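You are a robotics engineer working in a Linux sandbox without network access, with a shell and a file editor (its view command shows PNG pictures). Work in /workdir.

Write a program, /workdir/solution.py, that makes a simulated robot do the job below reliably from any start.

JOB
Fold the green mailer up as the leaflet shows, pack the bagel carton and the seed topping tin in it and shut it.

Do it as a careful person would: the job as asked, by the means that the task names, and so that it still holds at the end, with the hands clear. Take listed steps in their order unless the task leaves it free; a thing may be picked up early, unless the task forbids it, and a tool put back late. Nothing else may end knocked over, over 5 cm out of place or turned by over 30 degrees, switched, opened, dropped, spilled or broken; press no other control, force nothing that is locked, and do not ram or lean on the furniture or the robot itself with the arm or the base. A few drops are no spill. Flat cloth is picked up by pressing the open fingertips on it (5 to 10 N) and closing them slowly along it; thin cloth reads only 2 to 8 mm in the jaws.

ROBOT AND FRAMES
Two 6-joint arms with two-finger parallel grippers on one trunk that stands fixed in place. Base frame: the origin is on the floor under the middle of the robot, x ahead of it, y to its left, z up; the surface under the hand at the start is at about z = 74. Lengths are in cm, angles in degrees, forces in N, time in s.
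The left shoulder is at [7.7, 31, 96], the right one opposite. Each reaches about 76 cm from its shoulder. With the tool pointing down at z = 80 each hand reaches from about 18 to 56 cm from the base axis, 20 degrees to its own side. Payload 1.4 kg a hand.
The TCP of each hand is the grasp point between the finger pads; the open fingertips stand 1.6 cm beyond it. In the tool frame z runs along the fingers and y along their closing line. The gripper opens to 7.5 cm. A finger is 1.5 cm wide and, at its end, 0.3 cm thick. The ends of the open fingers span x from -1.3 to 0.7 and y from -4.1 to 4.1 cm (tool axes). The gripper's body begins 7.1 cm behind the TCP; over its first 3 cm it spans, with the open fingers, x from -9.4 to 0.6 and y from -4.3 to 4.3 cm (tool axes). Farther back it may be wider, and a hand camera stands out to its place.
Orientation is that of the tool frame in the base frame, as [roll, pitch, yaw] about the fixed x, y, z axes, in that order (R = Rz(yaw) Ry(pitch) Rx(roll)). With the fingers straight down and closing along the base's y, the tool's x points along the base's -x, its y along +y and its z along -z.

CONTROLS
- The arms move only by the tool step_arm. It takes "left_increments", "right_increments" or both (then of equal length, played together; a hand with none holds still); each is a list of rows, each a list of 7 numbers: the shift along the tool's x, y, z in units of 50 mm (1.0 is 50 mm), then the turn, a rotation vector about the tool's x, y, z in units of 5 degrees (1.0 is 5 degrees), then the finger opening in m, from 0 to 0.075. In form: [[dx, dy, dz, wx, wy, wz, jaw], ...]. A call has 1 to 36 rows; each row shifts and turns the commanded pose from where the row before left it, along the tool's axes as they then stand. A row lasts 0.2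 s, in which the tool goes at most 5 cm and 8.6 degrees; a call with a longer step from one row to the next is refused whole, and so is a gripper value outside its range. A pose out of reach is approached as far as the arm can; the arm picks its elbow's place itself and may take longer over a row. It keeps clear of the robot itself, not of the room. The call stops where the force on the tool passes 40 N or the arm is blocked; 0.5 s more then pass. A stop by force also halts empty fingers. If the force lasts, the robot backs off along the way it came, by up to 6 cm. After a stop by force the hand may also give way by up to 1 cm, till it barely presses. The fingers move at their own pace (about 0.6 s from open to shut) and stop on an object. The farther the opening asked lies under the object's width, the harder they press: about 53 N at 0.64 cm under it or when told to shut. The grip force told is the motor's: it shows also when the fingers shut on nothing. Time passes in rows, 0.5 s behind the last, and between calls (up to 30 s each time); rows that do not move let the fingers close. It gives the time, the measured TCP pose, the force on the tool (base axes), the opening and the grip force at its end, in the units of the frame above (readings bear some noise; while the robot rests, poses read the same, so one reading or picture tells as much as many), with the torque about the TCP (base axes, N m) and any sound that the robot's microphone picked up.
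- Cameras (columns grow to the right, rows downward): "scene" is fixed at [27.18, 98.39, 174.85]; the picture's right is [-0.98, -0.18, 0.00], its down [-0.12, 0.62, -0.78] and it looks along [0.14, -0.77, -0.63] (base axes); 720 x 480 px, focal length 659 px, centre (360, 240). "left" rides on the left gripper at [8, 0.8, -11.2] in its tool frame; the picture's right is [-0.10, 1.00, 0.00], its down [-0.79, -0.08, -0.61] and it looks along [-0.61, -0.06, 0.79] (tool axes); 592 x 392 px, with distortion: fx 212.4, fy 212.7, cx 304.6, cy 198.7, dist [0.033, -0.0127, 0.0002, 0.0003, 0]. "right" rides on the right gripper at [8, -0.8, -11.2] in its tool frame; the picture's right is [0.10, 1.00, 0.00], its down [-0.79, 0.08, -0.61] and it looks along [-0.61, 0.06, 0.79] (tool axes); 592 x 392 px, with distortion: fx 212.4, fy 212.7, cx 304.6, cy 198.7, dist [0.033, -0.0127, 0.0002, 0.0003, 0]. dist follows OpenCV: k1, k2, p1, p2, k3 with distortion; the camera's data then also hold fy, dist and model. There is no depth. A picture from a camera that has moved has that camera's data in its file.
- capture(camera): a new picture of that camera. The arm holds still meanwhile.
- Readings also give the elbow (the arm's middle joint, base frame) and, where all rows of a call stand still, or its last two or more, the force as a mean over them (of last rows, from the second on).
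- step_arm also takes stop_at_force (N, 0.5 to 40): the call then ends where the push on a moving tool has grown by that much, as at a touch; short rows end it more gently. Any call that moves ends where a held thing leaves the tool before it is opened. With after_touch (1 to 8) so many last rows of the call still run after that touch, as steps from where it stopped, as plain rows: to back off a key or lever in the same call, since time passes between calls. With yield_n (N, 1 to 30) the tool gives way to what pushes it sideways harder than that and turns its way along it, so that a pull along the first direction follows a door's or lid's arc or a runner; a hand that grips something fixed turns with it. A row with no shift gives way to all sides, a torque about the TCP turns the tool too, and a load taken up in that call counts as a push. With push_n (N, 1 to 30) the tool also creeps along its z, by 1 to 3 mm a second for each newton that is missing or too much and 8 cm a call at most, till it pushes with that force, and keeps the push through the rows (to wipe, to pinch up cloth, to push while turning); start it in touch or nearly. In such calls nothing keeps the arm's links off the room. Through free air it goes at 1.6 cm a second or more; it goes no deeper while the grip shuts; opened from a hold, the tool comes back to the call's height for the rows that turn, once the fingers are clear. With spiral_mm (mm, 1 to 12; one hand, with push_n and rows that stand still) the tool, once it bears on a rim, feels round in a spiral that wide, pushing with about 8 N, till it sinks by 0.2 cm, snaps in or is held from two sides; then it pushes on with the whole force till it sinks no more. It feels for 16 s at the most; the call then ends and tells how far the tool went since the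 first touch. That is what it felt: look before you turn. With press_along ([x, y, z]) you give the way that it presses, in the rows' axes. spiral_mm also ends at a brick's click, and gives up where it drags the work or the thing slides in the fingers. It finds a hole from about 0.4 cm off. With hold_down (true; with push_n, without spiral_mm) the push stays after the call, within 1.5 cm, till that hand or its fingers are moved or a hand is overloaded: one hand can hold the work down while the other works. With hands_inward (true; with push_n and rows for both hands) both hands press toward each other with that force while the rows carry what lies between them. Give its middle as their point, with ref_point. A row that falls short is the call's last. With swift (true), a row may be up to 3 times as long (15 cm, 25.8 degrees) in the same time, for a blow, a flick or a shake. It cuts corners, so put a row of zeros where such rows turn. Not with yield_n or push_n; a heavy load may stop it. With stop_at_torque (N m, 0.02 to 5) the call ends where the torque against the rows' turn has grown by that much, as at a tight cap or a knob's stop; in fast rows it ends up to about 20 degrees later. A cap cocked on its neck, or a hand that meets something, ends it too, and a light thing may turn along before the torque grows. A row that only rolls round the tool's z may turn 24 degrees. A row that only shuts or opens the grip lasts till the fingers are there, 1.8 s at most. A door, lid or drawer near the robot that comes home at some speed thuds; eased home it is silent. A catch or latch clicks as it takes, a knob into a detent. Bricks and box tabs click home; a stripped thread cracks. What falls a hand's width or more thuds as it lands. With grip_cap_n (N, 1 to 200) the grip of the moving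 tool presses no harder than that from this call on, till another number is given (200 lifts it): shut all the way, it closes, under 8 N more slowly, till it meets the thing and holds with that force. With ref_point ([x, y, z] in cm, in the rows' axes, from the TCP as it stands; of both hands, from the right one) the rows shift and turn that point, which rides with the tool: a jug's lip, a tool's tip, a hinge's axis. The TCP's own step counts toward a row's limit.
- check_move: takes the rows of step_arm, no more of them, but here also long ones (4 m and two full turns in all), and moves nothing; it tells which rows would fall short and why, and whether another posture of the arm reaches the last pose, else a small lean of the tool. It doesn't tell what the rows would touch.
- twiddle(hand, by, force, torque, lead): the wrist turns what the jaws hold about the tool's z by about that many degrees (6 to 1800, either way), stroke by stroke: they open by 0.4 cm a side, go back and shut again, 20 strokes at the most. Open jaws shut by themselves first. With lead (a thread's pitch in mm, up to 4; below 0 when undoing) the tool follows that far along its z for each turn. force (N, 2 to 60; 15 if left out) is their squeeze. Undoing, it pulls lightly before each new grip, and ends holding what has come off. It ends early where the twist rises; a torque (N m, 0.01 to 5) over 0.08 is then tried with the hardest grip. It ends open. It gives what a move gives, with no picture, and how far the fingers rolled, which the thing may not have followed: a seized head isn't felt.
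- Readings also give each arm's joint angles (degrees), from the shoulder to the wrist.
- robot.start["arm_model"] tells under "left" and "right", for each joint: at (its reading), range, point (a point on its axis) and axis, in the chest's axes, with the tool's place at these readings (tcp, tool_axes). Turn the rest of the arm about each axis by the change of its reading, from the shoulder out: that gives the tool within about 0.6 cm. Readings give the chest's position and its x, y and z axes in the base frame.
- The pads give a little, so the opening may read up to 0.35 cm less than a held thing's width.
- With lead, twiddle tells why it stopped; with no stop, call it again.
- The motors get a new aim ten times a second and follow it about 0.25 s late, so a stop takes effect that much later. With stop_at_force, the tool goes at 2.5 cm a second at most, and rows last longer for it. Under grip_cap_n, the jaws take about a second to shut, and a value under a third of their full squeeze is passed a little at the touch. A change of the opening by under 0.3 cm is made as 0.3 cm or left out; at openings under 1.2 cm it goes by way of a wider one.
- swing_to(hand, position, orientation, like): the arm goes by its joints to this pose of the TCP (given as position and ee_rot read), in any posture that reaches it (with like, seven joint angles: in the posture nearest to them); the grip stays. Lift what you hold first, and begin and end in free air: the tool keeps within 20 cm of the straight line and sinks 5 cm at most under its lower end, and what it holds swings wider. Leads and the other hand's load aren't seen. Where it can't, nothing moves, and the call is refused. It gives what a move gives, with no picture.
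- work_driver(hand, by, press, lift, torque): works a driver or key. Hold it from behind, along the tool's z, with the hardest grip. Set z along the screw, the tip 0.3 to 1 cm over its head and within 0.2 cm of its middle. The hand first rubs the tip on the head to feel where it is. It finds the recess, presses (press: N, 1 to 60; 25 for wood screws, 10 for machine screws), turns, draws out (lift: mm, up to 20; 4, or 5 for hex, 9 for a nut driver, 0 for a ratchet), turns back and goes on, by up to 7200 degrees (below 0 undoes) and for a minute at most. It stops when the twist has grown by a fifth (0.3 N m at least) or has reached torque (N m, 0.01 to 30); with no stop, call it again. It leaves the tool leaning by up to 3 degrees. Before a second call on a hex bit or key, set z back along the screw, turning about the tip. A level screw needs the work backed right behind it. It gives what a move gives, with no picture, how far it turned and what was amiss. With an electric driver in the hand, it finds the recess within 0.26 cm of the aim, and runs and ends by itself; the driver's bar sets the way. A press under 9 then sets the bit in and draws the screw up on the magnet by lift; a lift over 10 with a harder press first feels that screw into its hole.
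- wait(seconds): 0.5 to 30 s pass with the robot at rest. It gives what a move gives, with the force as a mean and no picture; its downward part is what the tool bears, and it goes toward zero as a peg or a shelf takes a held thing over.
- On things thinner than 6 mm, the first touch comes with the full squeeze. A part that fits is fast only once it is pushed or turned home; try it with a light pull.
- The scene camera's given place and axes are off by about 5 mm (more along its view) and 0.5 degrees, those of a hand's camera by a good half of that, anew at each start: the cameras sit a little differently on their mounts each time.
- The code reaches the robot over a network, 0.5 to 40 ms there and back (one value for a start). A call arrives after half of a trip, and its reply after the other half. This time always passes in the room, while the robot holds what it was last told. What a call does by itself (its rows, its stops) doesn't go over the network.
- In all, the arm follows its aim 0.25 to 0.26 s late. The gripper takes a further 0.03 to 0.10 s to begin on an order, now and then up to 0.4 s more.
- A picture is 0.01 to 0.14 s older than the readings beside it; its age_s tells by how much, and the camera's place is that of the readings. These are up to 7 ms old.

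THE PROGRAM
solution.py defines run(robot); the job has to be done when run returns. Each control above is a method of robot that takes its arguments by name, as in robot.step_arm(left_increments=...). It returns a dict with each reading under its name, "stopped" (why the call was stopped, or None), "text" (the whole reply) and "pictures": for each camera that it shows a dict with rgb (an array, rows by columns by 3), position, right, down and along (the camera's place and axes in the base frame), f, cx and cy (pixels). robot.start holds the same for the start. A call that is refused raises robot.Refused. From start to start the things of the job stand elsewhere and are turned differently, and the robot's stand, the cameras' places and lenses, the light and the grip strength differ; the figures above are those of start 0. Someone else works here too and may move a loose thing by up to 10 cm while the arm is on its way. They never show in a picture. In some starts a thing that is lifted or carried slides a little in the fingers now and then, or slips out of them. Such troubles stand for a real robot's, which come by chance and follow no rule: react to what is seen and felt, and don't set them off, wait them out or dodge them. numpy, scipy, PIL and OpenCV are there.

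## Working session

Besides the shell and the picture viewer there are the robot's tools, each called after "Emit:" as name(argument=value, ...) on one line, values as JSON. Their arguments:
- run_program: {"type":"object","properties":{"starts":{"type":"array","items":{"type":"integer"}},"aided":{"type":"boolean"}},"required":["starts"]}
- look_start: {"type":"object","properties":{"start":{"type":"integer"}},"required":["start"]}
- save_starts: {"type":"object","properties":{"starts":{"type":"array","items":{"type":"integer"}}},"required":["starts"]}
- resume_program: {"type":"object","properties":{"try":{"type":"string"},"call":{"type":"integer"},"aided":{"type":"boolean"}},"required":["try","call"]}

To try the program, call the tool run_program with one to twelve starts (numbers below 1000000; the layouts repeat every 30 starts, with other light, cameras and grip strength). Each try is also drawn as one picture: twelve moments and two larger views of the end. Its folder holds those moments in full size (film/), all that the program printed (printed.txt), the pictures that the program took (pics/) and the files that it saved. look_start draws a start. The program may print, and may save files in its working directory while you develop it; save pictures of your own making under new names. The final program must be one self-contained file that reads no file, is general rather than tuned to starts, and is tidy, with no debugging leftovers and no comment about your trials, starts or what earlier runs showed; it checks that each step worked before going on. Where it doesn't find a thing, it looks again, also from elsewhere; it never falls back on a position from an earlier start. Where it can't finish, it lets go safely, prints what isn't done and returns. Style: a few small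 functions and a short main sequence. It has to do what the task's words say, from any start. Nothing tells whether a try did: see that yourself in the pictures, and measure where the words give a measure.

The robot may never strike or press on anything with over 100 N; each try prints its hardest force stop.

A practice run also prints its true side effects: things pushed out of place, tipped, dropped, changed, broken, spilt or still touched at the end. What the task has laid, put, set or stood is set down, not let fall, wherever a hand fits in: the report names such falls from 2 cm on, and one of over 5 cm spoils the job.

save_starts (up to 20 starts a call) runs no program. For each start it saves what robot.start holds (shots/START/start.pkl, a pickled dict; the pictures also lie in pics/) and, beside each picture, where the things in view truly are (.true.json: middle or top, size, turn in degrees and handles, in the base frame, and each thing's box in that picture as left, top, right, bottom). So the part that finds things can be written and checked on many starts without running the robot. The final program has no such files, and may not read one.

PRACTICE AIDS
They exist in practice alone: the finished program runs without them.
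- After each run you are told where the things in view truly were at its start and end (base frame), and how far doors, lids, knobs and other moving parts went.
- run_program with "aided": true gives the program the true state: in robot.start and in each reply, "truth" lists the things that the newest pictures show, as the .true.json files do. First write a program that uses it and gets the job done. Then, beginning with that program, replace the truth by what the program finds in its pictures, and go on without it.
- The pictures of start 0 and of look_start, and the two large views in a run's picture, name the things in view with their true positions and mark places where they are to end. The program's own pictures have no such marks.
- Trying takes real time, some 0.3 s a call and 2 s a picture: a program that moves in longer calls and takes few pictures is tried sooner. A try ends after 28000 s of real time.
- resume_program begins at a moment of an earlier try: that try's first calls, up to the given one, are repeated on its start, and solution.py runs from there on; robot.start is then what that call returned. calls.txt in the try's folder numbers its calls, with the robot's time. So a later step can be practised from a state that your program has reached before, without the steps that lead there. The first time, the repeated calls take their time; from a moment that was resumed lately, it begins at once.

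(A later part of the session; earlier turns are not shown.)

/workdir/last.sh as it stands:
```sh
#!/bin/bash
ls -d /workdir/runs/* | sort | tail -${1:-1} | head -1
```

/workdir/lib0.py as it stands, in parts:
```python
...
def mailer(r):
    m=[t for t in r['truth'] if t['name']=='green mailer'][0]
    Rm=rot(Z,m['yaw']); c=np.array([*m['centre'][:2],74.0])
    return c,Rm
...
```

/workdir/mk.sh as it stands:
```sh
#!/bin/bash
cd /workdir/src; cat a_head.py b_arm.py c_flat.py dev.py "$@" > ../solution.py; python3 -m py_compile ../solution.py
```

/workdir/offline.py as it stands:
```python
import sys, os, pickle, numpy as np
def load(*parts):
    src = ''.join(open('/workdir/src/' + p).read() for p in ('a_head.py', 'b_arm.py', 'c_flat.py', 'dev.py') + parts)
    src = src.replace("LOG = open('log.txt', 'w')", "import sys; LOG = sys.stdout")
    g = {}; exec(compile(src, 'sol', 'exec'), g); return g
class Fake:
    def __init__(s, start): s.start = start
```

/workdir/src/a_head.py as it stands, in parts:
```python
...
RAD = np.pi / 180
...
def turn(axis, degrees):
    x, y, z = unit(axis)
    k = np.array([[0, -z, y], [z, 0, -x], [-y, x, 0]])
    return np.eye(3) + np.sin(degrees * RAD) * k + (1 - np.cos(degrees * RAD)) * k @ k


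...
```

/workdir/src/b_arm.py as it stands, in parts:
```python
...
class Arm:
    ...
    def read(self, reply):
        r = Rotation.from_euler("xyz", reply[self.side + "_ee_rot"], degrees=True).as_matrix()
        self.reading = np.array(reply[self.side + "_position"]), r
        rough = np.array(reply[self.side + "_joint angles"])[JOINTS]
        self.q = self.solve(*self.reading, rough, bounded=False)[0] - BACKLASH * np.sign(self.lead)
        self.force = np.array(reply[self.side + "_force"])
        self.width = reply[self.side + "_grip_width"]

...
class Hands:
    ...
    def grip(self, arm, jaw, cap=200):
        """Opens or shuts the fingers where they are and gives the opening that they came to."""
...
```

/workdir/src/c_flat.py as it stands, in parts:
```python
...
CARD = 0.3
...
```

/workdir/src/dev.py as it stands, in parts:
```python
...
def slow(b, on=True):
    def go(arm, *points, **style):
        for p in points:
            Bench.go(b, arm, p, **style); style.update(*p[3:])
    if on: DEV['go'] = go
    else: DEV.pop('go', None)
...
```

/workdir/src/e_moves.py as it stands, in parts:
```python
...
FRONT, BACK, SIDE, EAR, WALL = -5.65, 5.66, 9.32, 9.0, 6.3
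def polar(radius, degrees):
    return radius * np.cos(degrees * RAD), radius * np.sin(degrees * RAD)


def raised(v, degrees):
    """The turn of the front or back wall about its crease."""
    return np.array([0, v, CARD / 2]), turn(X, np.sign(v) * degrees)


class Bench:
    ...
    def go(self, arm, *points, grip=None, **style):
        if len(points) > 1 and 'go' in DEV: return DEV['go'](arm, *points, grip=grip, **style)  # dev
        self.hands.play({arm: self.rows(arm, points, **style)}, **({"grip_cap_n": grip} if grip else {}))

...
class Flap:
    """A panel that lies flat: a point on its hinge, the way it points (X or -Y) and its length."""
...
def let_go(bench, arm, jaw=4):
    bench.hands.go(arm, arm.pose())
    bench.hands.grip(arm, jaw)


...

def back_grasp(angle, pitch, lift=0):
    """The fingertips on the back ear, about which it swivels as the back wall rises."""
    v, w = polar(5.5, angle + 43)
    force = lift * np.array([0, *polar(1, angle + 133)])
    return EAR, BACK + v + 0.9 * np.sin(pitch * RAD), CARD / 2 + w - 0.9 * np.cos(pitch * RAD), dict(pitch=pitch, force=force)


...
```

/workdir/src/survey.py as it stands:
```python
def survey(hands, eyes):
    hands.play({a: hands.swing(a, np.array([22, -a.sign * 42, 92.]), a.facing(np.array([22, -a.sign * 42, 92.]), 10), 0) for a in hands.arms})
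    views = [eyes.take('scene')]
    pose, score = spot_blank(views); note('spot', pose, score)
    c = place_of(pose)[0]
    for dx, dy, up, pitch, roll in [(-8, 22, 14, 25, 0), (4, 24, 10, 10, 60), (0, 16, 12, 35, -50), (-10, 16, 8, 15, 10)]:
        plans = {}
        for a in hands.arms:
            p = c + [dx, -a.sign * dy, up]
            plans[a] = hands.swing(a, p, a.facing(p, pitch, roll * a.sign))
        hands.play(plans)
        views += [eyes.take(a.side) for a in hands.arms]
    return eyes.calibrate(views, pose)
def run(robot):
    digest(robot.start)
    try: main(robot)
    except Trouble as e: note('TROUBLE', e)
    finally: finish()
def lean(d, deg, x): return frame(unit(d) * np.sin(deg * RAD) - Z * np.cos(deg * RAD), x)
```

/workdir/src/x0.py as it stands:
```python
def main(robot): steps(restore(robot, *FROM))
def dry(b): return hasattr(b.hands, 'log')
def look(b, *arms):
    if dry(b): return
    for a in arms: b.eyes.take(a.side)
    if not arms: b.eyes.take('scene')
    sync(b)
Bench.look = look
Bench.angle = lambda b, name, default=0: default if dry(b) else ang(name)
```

Emit:
resume_program(try="037_start1", call=63, aided=true)

```text
start 1: the program ran to its end; ended at 197 s after 61 calls; force stops 0; side effects: post box is still touched; post box left back ear is still touched; picture: runs/038_start1/film.png
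truly, at the start (base frame, cm): green mailer middle [37.5, -7.0, 74.1], turned -91.0 degrees; bagel carton middle [49.2, 28.5, 75.1], turned 33.0 degrees; green mailer inside top [37.9, -7.0, 74.3], turned -91.0 degrees; seed topping tin middle [47.7, -26.5, 74.8], turned -11.0 degrees; green mailer right inner wall middle [37.3, -26.4, 74.1], turned to 0.0 degrees (shut 90.0, open 0.0); green mailer right wall top middle [37.3, -23.0, 74.1], turned to 0.0 degrees (shut 90.0, open 0.0); green mailer right front ear middle [28.7, -18.4, 74.1], turned to -0.0 degrees (shut 90.0, open 0.0); green mailer left inner wall middle [37.7, 12.4, 74.1], turned to 0.0 degrees (shut 90.0, open 0.0); green mailer right outer wall middle [37.3, -19.5, 74.1], turned to -0.0 degrees (shut 90.0, open 0.0); green mailer left wall top middle [37.7, 9.0, 74.1], turned to 0.0 degrees (shut 90.0, open 0.0); green mailer right back ear middle [46.0, -18.6, 74.1], turned to 0.0 degrees (shut 90.0, open 0.0)
truly, at the end (base frame, cm): green mailer middle [39.8, -2.5, 74.1], turned -93.0 degrees; bagel carton middle [49.2, 28.5, 75.1], turned 33.0 degrees; green mailer inside top [40.2, -2.5, 74.3], turned -93.0 degrees; seed topping tin middle [47.7, -26.5, 74.8], turned -11.0 degrees; green mailer left back ear middle [45.8, 6.2, 78.1], turned to 90.0 degrees (shut 90.0, open 0.0); green mailer right front ear middle [35.9, -11.3, 77.4], turned to 90.8 degrees (shut 90.0, open 0.0); green mailer right back ear middle [44.8, -11.9, 78.1], turned to 86.0 degrees (shut 90.0, open 0.0); green mailer front wall middle [33.9, -2.2, 77.3], turned to 84.4 degrees (shut 90.0, open 0.0); green mailer right outer wall middle [39.2, -15.0, 74.2], turned to 0.0 degrees (shut 90.0, open 0.0); green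 mailer left front ear middle [36.8, 6.6, 77.4], turned to 90.8 degrees (shut 90.0, open 0.0); green mailer left outer wall middle [40.5, 10.0, 74.2], turned to 0.0 degrees (shut 90.0, open 0.0); green mailer back wall middle [47.4, -2.9, 76.7], turned to 52.3 degrees (shut 90.0, open 0.0); green mailer left lid wing middle [53.2, 7.3, 83.5], turned to 0.0 degrees (shut 90.0, open 0.0); green mailer left wall top middle [40.6, 13.5, 74.2], turned to 0.0 degrees (shut 90.0, open 0.0); green mailer lid middle [52.6, -3.2, 83.5], turned to -0.0 degrees (shut 90.0, open 0.0); green mailer left inner wall middle [40.8, 16.9, 74.2], turned to -0.0 degrees (shut 90.0, open 0.0)
truly, parts that move: green mailer right inner wall turns from 90 (shut) to 0 (open) degrees: 0 at the start, 0 to 0 on the way, -0 at the end; green mailer right wall top turns from 90 (shut) to 0 (open) degrees: 0 at the start, 0 to 0 on the way, -0 at the end; green mailer right front ear turns from 90 (shut) to 0 (open) degrees: -0 at the start, -50 to 172 on the way, 90.8 at the end; green mailer left inner wall turns from 90 (shut) to 0 (open) degrees: 0 at the start, 0 to 0 on the way, -0 at the end; green mailer right outer wall turns from 90 (shut) to 0 (open) degrees: -0 at the start, -0 to -0 on the way, 0 at the end; green mailer left wall top turns from 90 (shut) to 0 (open) degrees: 0 at the start, 0 to 0 on the way, 0 at the end; green mailer right back ear turns from 90 (shut) to 0 (open) degrees: 0 at the start, 0 to 169.6 on the way, 86 at the end; green mailer left back ear turns from 90 (shut) to 0 (open) degrees: 0 at the start, 0 to 144.8 on the way, 90 at the end
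```

```bash
cd /workdir && cat $(./last.sh)/log.txt | cut -c1-200 | grep -v 'j[0-9.]* *$'
```

```text
66  L(-2.5 5.7 -0.1) e(-0.5 -0.7 -0.4) F(3 4 19) j7.0 lbe=73  
67  R(3.1 -1.9 2.4) e(-0.4 -1.0 1.6) F(4 -12 18) j0.0 fw=147 lfe=-26 rfe=-26  
68  R(3.5 -7.9 5.8) e(0.0 -0.2 0.1) F(-2 2 -2) j0.0 fw=74 lfe=-9 rfe=-9  
69  R(3.1 -1.1 2.6) e(-0.4 -0.2 1.6) F(4 -9 13) j0.0 fw=150 lfe=-39 rfe=-39  
70  R(3.6 -7.9 5.4) e(0.0 -0.2 -0.2) F(-3 3 -3) j0.0 fw=83 lfe=-16 rfe=-16  
71  R(3.1 -1.1 2.4) e(-0.4 -0.2 1.3) F(3 -9 12) j0.0 fw=153 lfe=-50 rfe=-50  
72  R(3.5 -7.7 5.6) e(0.0 -0.0 -0.1) F(-2 2 -3) j0.0 fw=87 lfe=-21 rfe=-21  
78  L(-5.2 -6.3 3.2) e(-0.2 -0.2 -0.6) F(0 0 12) j0.2 M(39.6 -2.4 -92) fw=85  
80  R(7.2 -7.1 2.7) e(0.6 -0.1 -0.4) F(0 6 -3) j7.0 M(39.7 -2.3 -91) rfe=142  
81  R(5.9 -5.4 3.0) e(0.2 0.3 0.1) F(4 -2 2) j1.0 M(39.8 -2.2 -91) fw=86 rfe=172  
82  R(10.7 -5.8 9.2) e(-0.1 0.0 -0.1) F(-2 -1 -3) j6.0 fw=85 rfe=91  
91  R(5.3 -6.1 3.5) e(0.3 0.0 -0.3) F(2 2 14) j0.2 M(39.9 -2.5 -93) fw=84  
93  L(-7.3 -6.8 2.6) e(-0.7 0.3 -0.4) F(-0 6 -2) j7.0 M(40.2 -2.7 -95) lfe=138  
94  L(-6.2 -5.4 3.0) e(-0.5 0.3 0.1) F(-4 -5 3) j1.0 fw=85 lfe=172  
95  L(-10.9 -5.8 9.0) e(-0.1 0.0 -0.2) F(0 0 -4) j6.0 fw=84 lfe=91  
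113  L(-8.8 10.2 3.2) e(0.2 0.3 0.1) F(0 -5 1) j0.2 lbe=90  
114  L(-8.8 10.0 3.4) e(0.2 0.5 0.0) F(5 15 -3) j0.3 bw=2 lbe=89  
115  L(-8.8 9.4 3.8) e(0.2 0.5 -0.1) F(2 11 -3) j0.3 bw=8 lbe=90  
116  L(-9.0 8.6 4.1) e(0.0 0.6 -0.3) F(0 7 -3) j0.3 M(40.0 -2.6 -94) bw=14  
117  L(-9.1 7.5 4.6) e(-0.1 0.8 -0.2) F(3 13 -2) j0.3 M(39.9 -2.5 -93) bw=22  
118  L(-9.2 6.4 5.0) e(-0.2 1.0 0.1) F(0 10 0) j0.3 M(39.8 -2.5 -93) bw=33 lbe=89  
119  L(-9.1 5.3 5.2) e(-0.1 1.3 0.7) F(1 11 1) j0.3 bw=43  
120  L(-9.0 4.8 5.1) e(-0.0 1.5 1.1) F(1 9 3) j0.3 bw=49 lbe=90  
121  L(-9.0 4.5 5.1) e(-0.0 1.8 1.4) F(1 9 4) j0.3 bw=52  
```

```bash
cd /workdir && cat $(./last.sh)/log.txt | cut -c1-200 | awk '$1>=106 && $1<=113'; cat > src/x1.py <<'EOF'
FROM = '038_start1', 111
def steps(b):
    hands = b.hands; L, R = hands.arms
    slow(b)
    hands.grip(L, 0, 4)
    b.go(L, *[back_grasp(a, 15 + 0.33 * min(a, 90), min(5, 1.5 + a / 6)) for a in (5, 15, 25, 40, 55, 70, 80, 87, 92, 97)])
    b.look(L, R)
EOF
./mk.sh e_moves.py survey.py x0.py x1.py
```

```text
106  R(3.7 0.2 0.4) e(-0.1 -0.0 0.3) F(-0 0 4) j6.0   
107  R(3.8 0.2 0.4) e(-0.0 -0.0 0.1) F(-1 1 9) j6.0   
108  R(3.7 0.2 0.4) e(-0.1 -0.1 0.1) F(-1 4 14) j6.0   
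109  R(4.0 0.2 0.3) e(0.2 -0.1 -0.0) F(1 -3 21) j6.0   
110  L(-10.8 8.0 11.2) e(0.2 -0.0 0.2) F(-3 -6 -0) j4.0   
111  L(-8.8 8.6 8.0) e(0.2 0.1 0.0) F(-6 -8 -0) j4.0   
112  L(-8.8 9.8 3.0) e(0.2 -0.1 -0.0) F(-4 -10 0) j4.0   
113  L(-8.8 10.2 3.2) e(0.2 0.3 0.1) F(0 -5 1) j0.2 lbe=90  
```

```bash
cd /workdir && sed -i "s/, 111/, 112/" src/x1.py && ./mk.sh e_moves.py survey.py x0.py x1.py
```

```text
(no output)
```

Emit:
resume_program(try="038_start1", call=112, aided=true)

```text
start 1: the program ran to its end; ended at 198 s after 13 calls; force stops 0; side effects: post box is still touched; post box left back ear is still touched; picture: runs/039_start1/film.png
truly, at the start (base frame, cm): green mailer middle [37.5, -7.0, 74.1], turned -91.0 degrees; bagel carton middle [49.2, 28.5, 75.1], turned 33.0 degrees; green mailer inside top [37.9, -7.0, 74.3], turned -91.0 degrees; seed topping tin middle [47.7, -26.5, 74.8], turned -11.0 degrees; green mailer right inner wall middle [37.3, -26.4, 74.1], turned to 0.0 degrees (shut 90.0, open 0.0); green mailer right wall top middle [37.3, -23.0, 74.1], turned to 0.0 degrees (shut 90.0, open 0.0); green mailer right front ear middle [28.7, -18.4, 74.1], turned to -0.0 degrees (shut 90.0, open 0.0); green mailer left inner wall middle [37.7, 12.4, 74.1], turned to 0.0 degrees (shut 90.0, open 0.0); green mailer right outer wall middle [37.3, -19.5, 74.1], turned to -0.0 degrees (shut 90.0, open 0.0); green mailer left wall top middle [37.7, 9.0, 74.1], turned to 0.0 degrees (shut 90.0, open 0.0); green mailer right back ear middle [46.0, -18.6, 74.1], turned to 0.0 degrees (shut 90.0, open 0.0)
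truly, at the end (base frame, cm): green mailer middle [40.0, -2.6, 74.1], turned -94.0 degrees; bagel carton middle [49.2, 28.5, 75.1], turned 33.0 degrees; green mailer inside top [40.3, -2.6, 74.3], turned -94.0 degrees; green mailer left back ear middle [45.1, 6.1, 77.9], turned to 89.4 degrees (shut 90.0, open 0.0); green mailer left front ear middle [37.1, 6.6, 77.4], turned to 90.8 degrees (shut 90.0, open 0.0); green mailer right front ear middle [35.9, -11.3, 77.4], turned to 90.8 degrees (shut 90.0, open 0.0); green mailer left outer wall middle [40.8, 9.9, 74.2], turned to 0.0 degrees (shut 90.0, open 0.0); green mailer right back ear middle [43.8, -12.0, 77.9], turned to 86.0 degrees (shut 90.0, open 0.0); green mailer front wall middle [34.0, -2.2, 77.3], turned to 84.4 degrees (shut 90.0, open 0.0); green mailer back wall middle [46.8, -3.0, 77.1], turned to 67.1 degrees (shut 90.0, open 0.0); green mailer right outer wall middle [39.1, -15.0, 74.2], turned to 0.0 degrees (shut 90.0, open 0.0); green mailer left wall top middle [41.0, 13.4, 74.2], turned to 0.0 degrees (shut 90.0, open 0.0); green mailer left lid wing middle [50.9, 7.2, 85.1], turned to 0.0 degrees (shut 90.0, open 0.0); green mailer left inner wall middle [41.3, 16.8, 74.2], turned to -0.0 degrees (shut 90.0, open 0.0); green mailer lid middle [50.1, -3.3, 85.0], turned to 0.3 degrees (shut 90.0, open 0.0); green mailer right lid wing middle [49.4, -13.8, 85.1], turned to 0.0 degrees (shut 90.0, open 0.0)
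truly, parts that move: green mailer right inner wall turns from 90 (shut) to 0 (open) degrees: 0 at the start, 0 to 0 on the way, -0 at the end; green mailer right wall top turns from 90 (shut) to 0 (open) degrees: 0 at the start, 0 to 0 on the way, -0 at the end; green mailer right front ear turns from 90 (shut) to 0 (open) degrees: -0 at the start, -0 to 90.8 on the way, 90.8 at the end; green mailer left inner wall turns from 90 (shut) to 0 (open) degrees: 0 at the start, 0 to 0 on the way, -0 at the end; green mailer right outer wall turns from 90 (shut) to 0 (open) degrees: -0 at the start, -0 to -0 on the way, 0 at the end; green mailer left wall top turns from 90 (shut) to 0 (open) degrees: 0 at the start, 0 to 0 on the way, 0 at the end; green mailer right back ear turns from 90 (shut) to 0 (open) degrees: 0 at the start, 0 to 86.5 on the way, 86 at the end; green mailer front wall turns from 90 (shut) to 0 (open) degrees: 25.6 at the start, 25.6 to 152.8 on the way, 84.4 at the end
```

```bash
cd /workdir && cat $(./last.sh)/log.txt | cut -c1-200
```

```text
113  L(-8.8 10.2 3.2) e(0.2 0.3 0.1) F(2 4 1) j0.2 lbe=90  
114  L(-8.8 10.1 3.3) e(0.2 0.5 -0.0) F(4 13 -1) j0.3 bw=2 lbe=89  
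115  L(-8.8 9.3 4.0) e(0.2 0.4 -0.0) F(2 12 -2) j0.3 bw=10 lbe=90  
116  L(-8.9 8.5 4.3) e(0.1 0.4 -0.1) F(4 14 -3) j0.3 M(40.1 -2.6 -95) bw=16  
117  L(-9.0 7.3 4.8) e(-0.0 0.5 -0.0) F(3 12 -2) j0.3 M(40.0 -2.6 -94) bw=25  
118  L(-9.0 6.0 5.0) e(0.0 0.6 0.2) F(2 11 0) j0.3 bw=36  
119  L(-9.0 4.7 5.0) e(0.0 0.7 0.5) F(1 10 3) j0.3 bw=48  
120  L(-8.9 3.9 4.8) e(0.1 0.7 0.8) F(3 8 2) j0.3 bw=56  
121  L(-8.9 3.3 4.3) e(0.1 0.6 0.6) F(-0 5 8) j0.3 bw=58  
122  L(-9.0 2.7 3.8) e(0.0 0.3 0.4) F(0 2 10) j0.3 bw=63  
123  L(-8.9 2.3 3.5) e(0.1 0.2 0.5) F(-1 2 8) j0.3 bw=67 lbe=89  
```

```bash
cd /workdir && python3 - <<'EOF'
s=open('src/e_moves.py').read()
i=s.index('def back_grasp')
s=s[:i]+'''def on_back_ear(angle, along, out, pitch, down=0, **style):
    """The fingertips on the back wall's standing ear, with the wall at that angle."""
    return EAR, BACK + along, CARD / 2 + out, dict(fold=raised(BACK, angle), pitch=pitch, force=-down * Z, **style)


def raise_back_wall(bench):
    """Turns the back wall up by its ears: halfway with the right hand, the rest with the left."""
    hands = bench.hands
    left, right = hands.arms
    bench.go(right, (EAR + 2, 7, 11, dict(pitch=6)), on_back_ear(0, 2.6, 8, 6), on_back_ear(0, 2.6, 2.2, 6), jaw=4)
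    hands.grip(right, 0)
    bench.go(right, *[on_back_ear(angle, 2.6, 2.2, 6, 2) for angle in (8, 20, 34, 47, 47)])
    bench.go(left, (EAR + 2, 4, 12, dict(pitch=6)), on_back_ear(45, 7.5, 7.6, -39), on_back_ear(45, 3.3, 2.8, -39), jaw=4)
    hands.grip(left, 0)
    let_go(bench, right)
    bench.go(right, (EAR, 0, 9), (18, -3, 12, dict(pitch=30)), pitch=50, jaw=4)
    bench.go(left, *[on_back_ear(angle, 3.3, 2.8, -39, 4) for angle in (55, 68, 80, 89, 89)])
'''
open('src/e_moves.py','w').write(s)
EOF
cat > src/x1.py <<'EOF'
FROM = '038_start1', 102
def steps(b):
    hands = b.hands; L, R = hands.arms
    slow(b)
    raise_back_wall(b)
    b.look(L, R)
EOF
python3 dry.py e_moves.py,x0.py,x1.py 40,-2,-91 | cut -c1-150; ./mk.sh e_moves.py survey.py x0.py x1.py; cat runs/038_start1/calls.txt | sed -n 98,105p | cut -c1-100
```

```text
 5 rows R(11.0 7.0 11.0)(21 45 66 63 92 22) | guard 24.2 j5b/j4 phys 22.8 low 15.6 lim 23 trunk 16 lid -10.3
 1 rows R(9.0 8.3 8.1)(23 52 61 61 92 24) | guard 22.5 j5b/j4 phys 22.0 low 12.8 lim 25 trunk 26 lid -11.5
 2 rows R(9.0 8.3 2.3)(23 56 67 51 92 24) | guard 21.3 body/j4 phys 22.2 low 7.0 lim 30 trunk 26 lid -11.5
 2 rows R(9.0 7.9 2.7)(24 48 82 37 96 25) | guard 20.3 body/j4 phys 20.9 low 7.1 lim 42 trunk 24 lid -10.8
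 2 rows R(9.0 7.3 3.1)(27 38 101 17 102 26) | guard 19.4 body/j5 phys 19.0 low 7.1 lim 58 trunk 22 lid -8.8
 2 rows R(9.0 6.6 3.4)(31 31 119 -6 110 25) | guard 18.3 body/j5 phys 18.0 low 5.2 lim 54 trunk 16 lid -5.8
 2 rows R(9.0 5.8 3.5)(35 30 132 -30 118 23) | guard 18.3 body/j5 phys 18.1 low 1.9 lim 40 trunk 10 lid -2.4
 1 rows R(9.0 5.8 3.5)(35 30 132 -30 118 23) | guard 18.7 body/j5 phys 18.5 low 1.9 lim 40 trunk 10 lid -0.8
 5 rows L(-11.0 4.0 12.0)(27 43 67 64 93 26) | guard 9.8 fing/body phys 10.7 low 16.6 lim 22 trunk 16 lid -7.2
 1 rows L(-9.0 5.6 10.8)(29 50 58 66 93 28) | guard 8.2 fing/body phys 9.3 low 15.5 lim 20 trunk 24 lid -8.8
 2 rows L(-9.0 6.0 4.5)(28 55 64 55 93 27) | guard 6.7 fing/fing phys 9.0 low 9.1 lim 26 trunk 24 lid -9.3
 1 rows R(9.0 5.8 3.5)(35 30 132 -30 118 23) | guard 6.7 fing/fing phys 9.1 low 1.9 lim 41 trunk 10 lid -0.8
 2 rows R(9.0 -0.0 9.0)(40 12 138 -12 120 29) | guard 7.1 fing/fing phys 9.7 low 5.0 lim 35 trunk 7 lid 1.8
 3 rows R(18.0 -3.0 12.0)(22 -1 132 20 101 20) | guard 12.2 fing/fing phys 13.8 low 10.9 lim 36 trunk 7 lid 3.6
 2 rows L(-9.0 5.3 4.5)(31 44 84 37 98 29) | guard 17.1 j5/body phys 17.1 low 8.8 lim 40 trunk 22 lid -8.2
 2 rows L(-9.0 4.3 4.3)(34 35 104 16 106 30) | guard 15.7 j5/body phys 15.9 low 8.1 lim 58 trunk 19 lid -5.5
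 2 rows L(-9.0 3.5 3.9)(38 30 119 -5 114 30) | guard 15.5 j5b/body phys 15.9 low 5.4 lim 53 trunk 16 lid -2.4
 2 rows L(-9.0 2.9 3.5)(41 30 129 -22 120 29) | guard 16.0 j5b/body phys 15.9 low 2.7 lim 43 trunk 11 lid 0.4
 1 rows L(-9.0 2.9 3.5)(41 30 129 -22 120 29) | guard 16.1 j5/body phys 16.0 low 2.7 lim 43 trunk 11 lid 1.5
98 173.7 s step_arm
99 175.2 s step_arm
100 176.3 s step_arm
101 178.1 s step_arm
102 178.1 s capture
103 179.8 s step_arm
104 180.7 s step_arm
105 181.4 s step_arm
```

```bash
cd /workdir && python3 - <<'EOF'
s=open('src/e_moves.py').read()
i=s.index('def raise_back_wall')
s=s[:i]+'''def raise_back_wall(bench):
    """Turns the back wall up by its ears: halfway with the right hand, the rest with the left."""
    hands = bench.hands
    left, right = hands.arms
    bench.go(right, (EAR + 2, 7, 11, dict(pitch=6)), on_back_ear(0, 3, 8, 5), on_back_ear(0, 3, 2.8, 5), jaw=4)
    hands.grip(right, 0)
    bench.go(right, *[on_back_ear(angle, 3, 2.8, 5, 2) for angle in (8, 20, 32, 43, 43)])
    bench.go(left, (EAR + 2, 4, 12, dict(pitch=6)), on_back_ear(42, 7.3, 7.8, -38), on_back_ear(42, 3.3, 2.8, -38), jaw=4)
    hands.grip(left, 0)
    let_go(bench, right)
    bench.go(right, (EAR, 2, 9), (18, -3, 12, dict(pitch=30)), pitch=45, jaw=4)
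    bench.go(left, *[on_back_ear(angle, 3.3, 2.8, -38, 4) for angle in (55, 68, 80, 89, 89)])
'''
open('src/e_moves.py','w').write(s)
EOF
./mk.sh e_moves.py survey.py x0.py x1.py
```

```text
(no output)
```

Emit:
resume_program(try="038_start1", call=102, aided=true)

```text
start 1: the program ran to its end; ended at 201 s after 24 calls; force stops 0; side effects: post box left back ear is still touched; picture: runs/040_start1/film.png
truly, at the start (base frame, cm): green mailer middle [37.5, -7.0, 74.1], turned -91.0 degrees; bagel carton middle [49.2, 28.5, 75.1], turned 33.0 degrees; green mailer inside top [37.9, -7.0, 74.3], turned -91.0 degrees; seed topping tin middle [47.7, -26.5, 74.8], turned -11.0 degrees; green mailer right inner wall middle [37.3, -26.4, 74.1], turned to 0.0 degrees (shut 90.0, open 0.0); green mailer right wall top middle [37.3, -23.0, 74.1], turned to 0.0 degrees (shut 90.0, open 0.0); green mailer right front ear middle [28.7, -18.4, 74.1], turned to -0.0 degrees (shut 90.0, open 0.0); green mailer left inner wall middle [37.7, 12.4, 74.1], turned to 0.0 degrees (shut 90.0, open 0.0); green mailer right outer wall middle [37.3, -19.5, 74.1], turned to -0.0 degrees (shut 90.0, open 0.0); green mailer left wall top middle [37.7, 9.0, 74.1], turned to 0.0 degrees (shut 90.0, open 0.0); green mailer right back ear middle [46.0, -18.6, 74.1], turned to 0.0 degrees (shut 90.0, open 0.0)
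truly, at the end (base frame, cm): green mailer middle [39.6, -2.3, 74.1], turned -92.0 degrees; bagel carton middle [49.2, 28.5, 75.1], turned 33.0 degrees; green mailer inside top [40.0, -2.4, 74.3], turned -92.0 degrees; seed topping tin middle [47.7, -26.5, 74.8], turned -11.0 degrees; green mailer left back ear middle [43.1, 6.5, 77.2], turned to 89.5 degrees (shut 90.0, open 0.0); green mailer left front ear middle [36.5, 6.7, 77.4], turned to 90.6 degrees (shut 90.0, open 0.0); green mailer left outer wall middle [40.1, 10.1, 74.2], turned to 0.2 degrees (shut 90.0, open 0.0); green mailer left lid wing middle [45.8, 8.0, 86.0], turned to 0.0 degrees (shut 90.0, open 0.0); green mailer left wall top middle [40.2, 13.6, 74.2], turned to 0.0 degrees (shut 90.0, open 0.0); green mailer back wall middle [45.3, -2.5, 77.3], turned to 89.4 degrees (shut 90.0, open 0.0); green mailer left inner wall middle [40.3, 17.1, 74.2], turned to -0.0 degrees (shut 90.0, open 0.0); green mailer lid middle [45.4, -2.6, 85.9], turned to 0.0 degrees (shut 90.0, open 0.0); green mailer right lid wing middle [45.0, -13.1, 86.0], turned to 0.0 degrees (shut 90.0, open 0.0); green mailer front wall middle [33.7, -2.1, 77.3], turned to 84.4 degrees (shut 90.0, open 0.0); green mailer right front ear middle [35.9, -11.2, 77.4], turned to 90.7 degrees (shut 90.0, open 0.0); green mailer right inner wall middle [38.9, -21.7, 74.2], turned to -0.0 degrees (shut 90.0, open 0.0)
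truly, parts that move: green mailer right inner wall turns from 90 (shut) to 0 (open) degrees: 0 at the start, 0 to 0 on the way, -0 at the end; green mailer right wall top turns from 90 (shut) to 0 (open) degrees: 0 at the start, 0 to 0 on the way, -0 at the end; green mailer right front ear turns from 90 (shut) to 0 (open) degrees: -0 at the start, -0 to 90.8 on the way, 90.7 at the end; green mailer left inner wall turns from 90 (shut) to 0 (open) degrees: 0 at the start, 0 to 0 on the way, -0 at the end; green mailer right outer wall turns from 90 (shut) to 0 (open) degrees: -0 at the start, -0 to -0 on the way, 0 at the end; green mailer left wall top turns from 90 (shut) to 0 (open) degrees: 0 at the start, 0 to 0 on the way, 0 at the end; green mailer right back ear turns from 90 (shut) to 0 (open) degrees: 0 at the start, 0 to 90.1 on the way, 86.4 at the end; green mailer front wall turns from 90 (shut) to 0 (open) degrees: 25.6 at the start, 25.6 to 152.8 on the way, 84.4 at the end
```

```bash
cd /workdir && cat $(./last.sh)/log.txt | cut -c1-200
```

```text
103  R(10.9 6.9 11.1) e(-0.1 -0.1 0.1) F(3 -4 0) j4.0   
104  R(8.9 8.6 8.3) e(-0.1 -0.0 0.2) F(3 -5 -0) j4.0   
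105  R(8.9 8.6 3.0) e(-0.1 -0.0 0.1) F(-2 4 0) j4.0 fw=84  
106  R(9.0 8.6 2.9) e(-0.0 -0.1 -0.1) F(2 -3 2) j0.2 M(39.8 -2.4 -93) rbe=90  
107  R(9.0 8.1 3.2) e(0.0 -0.1 -0.1) F(-1 1 3) j0.2 bw=8  
108  R(9.0 7.3 3.7) e(-0.0 -0.2 -0.1) F(-3 6 0) j0.2 M(39.7 -2.4 -93) bw=19  
109  R(8.9 6.5 3.9) e(-0.1 -0.2 -0.2) F(-3 7 -0) j0.2 M(39.7 -2.4 -92) bw=31  
110  R(8.9 5.7 4.0) e(-0.1 -0.2 -0.2) F(-2 4 2) j0.2 M(39.6 -2.4 -92) bw=42  
111  R(8.8 5.7 4.0) e(-0.2 -0.2 -0.2) F(-4 3 2) j0.2   
112  L(-11.1 4.1 12.1) e(-0.1 0.1 0.1) F(-2 -4 0) j4.0 M(39.7 -2.4 -92) lbe=73  
113  L(-8.9 6.0 10.9) e(0.1 0.2 0.1) F(-7 -14 -2) j4.0 M(39.6 -2.4 -92)  
114  L(-9.2 6.5 4.5) e(-0.2 0.2 0.1) F(-1 -4 3) j4.0   
115  L(-9.0 6.3 4.2) e(-0.0 0.1 -0.3) F(-1 -5 1) j0.2 M(39.6 -2.3 -92) lbe=90  
116  R(8.7 5.7 4.1) e(-0.0 0.0 0.0) F(-2 3 -3) j0.2   
117  R(8.7 5.7 4.1) e(-0.1 -0.0 0.0) F(-2 3 -2) j4.0 rbe=86  
118  R(8.9 2.1 8.9) e(-0.1 0.1 -0.1) F(-0 2 -4) j4.0 fw=84  
119  R(17.9 -3.1 11.9) e(-0.1 -0.1 -0.1) F(-4 6 -1) j4.0   
120  L(-9.1 5.2 4.3) e(-0.1 -0.0 -0.2) F(3 8 4) j0.2 bw=55 fw=84  
121  L(-9.1 4.2 4.2) e(-0.1 -0.1 -0.1) F(2 6 4) j0.2 bw=68  
122  L(-9.1 3.4 3.9) e(-0.1 -0.1 0.0) F(2 3 5) j0.2 bw=81 lbe=89  
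123  L(-9.1 2.8 3.5) e(-0.1 -0.1 0.1) F(-1 -2 11) j0.2 bw=89  
124  L(-9.1 2.8 3.5) e(-0.1 -0.1 0.1) F(-2 -2 10) j0.2 lbe=90  
```

```bash
cd /workdir && cat >> src/e_moves.py <<'EOF'


def roll_side(bench, arm, tilt):
    """Raises a side wall, rolls its inner half over the ears and squeezes it home.  tilt(degrees) tips the mailer."""
    side = Flap(SIDE, 0, X, 12.9, lean=45, pitch=25, finger=1)
    at = side.at

    def over(angle, lean, span=False, push=2.5):
        u, w = polar(4.9, angle)
        force = push * np.array([-w, 0, u]) / 4.9
        return 8.85 + u, 0, 6.6 + w, dict(lean=lean, pitch=36, jaw=min(7, max(0, 0.9 - u)) * span, force=force)
    bench.go(arm, at(0, 3, 6), at(0, 2.5, 1), **side.style)
    tilt(7)
    bench.go(arm, at(0, 1, 0.7), at(0, -0.6, 0.7), at(6, -0.5, 0.3), **side.style)
    tilt(0)
    bench.go(arm, *[at(angle, -0.4, -1.3 * np.cos(angle * RAD), lift=1) for angle in (20, 32, 45)],
             *[at(angle, -1.3, lift=1, pitch=36) for angle in (58, 72, 86, 98)],
             over(120, 30), over(140, 15), over(160, 12, True), over(180, 12, True), over(200, 10, True), over(220, 6, True),
             over(240, 2, True), over(255, 0, True), over(266, 0, True), **side.style)
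    bench.hands.grip(arm, 0)
EOF
cat > src/x1.py <<'EOF'
FROM = '040_start1', 126
def steps(b):
    hands = b.hands; L, R = hands.arms
    def tilt(a): b.go(L, *[(EAR, 2.9, 3.5, dict(fold=(np.array([SIDE, 0, 0]), turn(Y, a)), force=-4 * Z * (a == 0)))] * 2, pitch=51)
    if dry(b): tilt(0)
    slow(b)
    roll_side(b, R, tilt)
    b.look(L, R)
EOF
python3 dry.py e_moves.py,x0.py,x1.py 36,0,-91 | cut -c1-150; ./mk.sh e_moves.py survey.py x0.py x1.py
```

```text
 8 rows L(-9.0 2.9 3.5)(44 25 140 -27 122 30) | guard 18.5 j5b/body phys 18.4 low 2.4 lim 30 trunk 5 lid 1.7
 8 rows R(25.2 -0.0 6.0)(-18 19 141 1 42 2) | guard 20.4 j5b/body phys 20.3 low 7.7 lim 32 trunk 5 lid 99.0
 2 rows R(24.7 -0.0 1.0)(-17 31 143 -14 43 4) | guard 24.1 fing/fing phys 29.7 low 2.7 lim 30 trunk 5 lid 99.0
 1 rows L(-9.4 2.9 3.5)(41 23 145 -35 116 32) | guard 24.5 fing/fing phys 31.2 low 2.2 lim 28 trunk 4 lid 1.8
 1 rows L(-9.4 2.9 3.5)(41 23 145 -35 116 32) | guard 24.5 fing/fing phys 31.2 low 2.2 lim 28 trunk 4 lid 1.8
 1 rows R(23.2 -0.0 0.7)(-14 32 144 -19 44 8) | guard 23.0 fing/fing phys 29.8 low 2.4 lim 29 trunk 4 lid 99.0
 1 rows R(21.6 -0.0 0.7)(-10 31 146 -24 45 12) | guard 21.4 fing/fing phys 28.3 low 2.4 lim 27 trunk 3 lid 99.0
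 1 rows R(21.7 -0.0 1.6)(-10 29 146 -21 45 12) | guard 21.5 fing/fing phys 28.1 low 3.3 lim 27 trunk 3 lid 99.0
 1 rows L(-9.0 2.9 3.5)(44 25 140 -27 122 30) | guard 21.1 fing/fing phys 26.9 low 2.4 lim 32 trunk 5 lid 1.8
 1 rows L(-9.0 2.9 3.5)(44 25 140 -27 122 30) | guard 21.1 fing/fing phys 26.9 low 2.4 lim 32 trunk 5 lid 1.8
 1 rows R(21.1 -0.0 3.1)(-9 25 147 -19 46 14) | guard 20.6 fing/fing phys 26.0 low 4.7 lim 26 trunk 3 lid 99.0
 1 rows R(19.9 -0.0 5.5)(-6 18 147 -15 47 17) | guard 20.0 fing/fing phys 24.5 low 7.2 lim 26 trunk 3 lid 99.0
 1 rows R(18.2 -0.0 7.9)(-2 12 147 -11 49 21) | guard 18.5 body/fing phys 22.5 low 9.6 lim 26 trunk 3 lid 99.0
 2 rows R(15.5 -0.0 9.8)(6 3 158 -31 60 36) | guard 15.3 j5/fing phys 19.6 low 10.4 lim 15 trunk -3 lid 99.0
 1 rows R(12.9 -0.0 11.0)(12 1 157 -29 65 41) | guard 12.5 j5/fing phys 16.9 low 11.6 lim 16 trunk -2 lid 4.3
 1 rows R(10.1 -0.0 11.6)(19 1 155 -29 70 45) | guard 9.9 j5/fing phys 14.1 low 12.2 lim 18 trunk -1 lid 3.0
 1 rows R(7.7 -0.0 11.5)(24 4 153 -31 74 48) | guard 7.8 body/fing phys 11.7 low 12.1 lim 20 trunk -1 lid 1.7
 3 rows R(6.4 -0.0 10.8)(34 3 143 -13 90 45) | guard 5.7 body/fing phys 8.4 low 12.2 lim 23 trunk 1 lid 1.7
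 3 rows R(5.1 -0.0 9.7)(42 10 132 2 104 43) | guard 3.7 body/fing phys 5.5 low 12.0 lim 33 trunk 6 lid 1.7
 1 rows R(6.9 -0.0 7.7)(41 12 135 -1 106 41) | guard 6.1 body/fing phys 7.4 low 10.1 lim 38 trunk 8 lid 1.7
 1 rows R(6.8 -0.0 6.0)(41 15 136 -6 106 41) | guard 5.9 fing/fing phys 7.4 low 8.4 lim 36 trunk 8 lid 1.7
 1 rows R(7.0 -0.0 4.4)(42 18 136 -8 107 41) | guard 5.4 fing/fing phys 7.5 low 6.9 lim 36 trunk 8 lid 1.7
 1 rows R(7.4 -0.0 3.2)(43 21 134 -7 110 40) | guard 4.7 j5b/j5 phys 7.9 low 5.8 lim 38 trunk 8 lid 1.7
 1 rows R(8.1 -0.0 2.3)(43 23 133 -5 113 39) | guard 4.1 j5b/j5 phys 8.1 low 5.1 lim 39 trunk 9 lid 1.7
 1 rows R(8.7 -0.0 1.9)(43 24 133 -5 114 38) | guard 4.0 j5b/j5 phys 8.0 low 4.7 lim 39 trunk 9 lid 1.7
 1 rows R(9.1 -0.0 1.7)(43 24 134 -6 114 38) | guard 4.5 j5b/j5 phys 8.4 low 4.6 lim 39 trunk 9 lid 1.7
```

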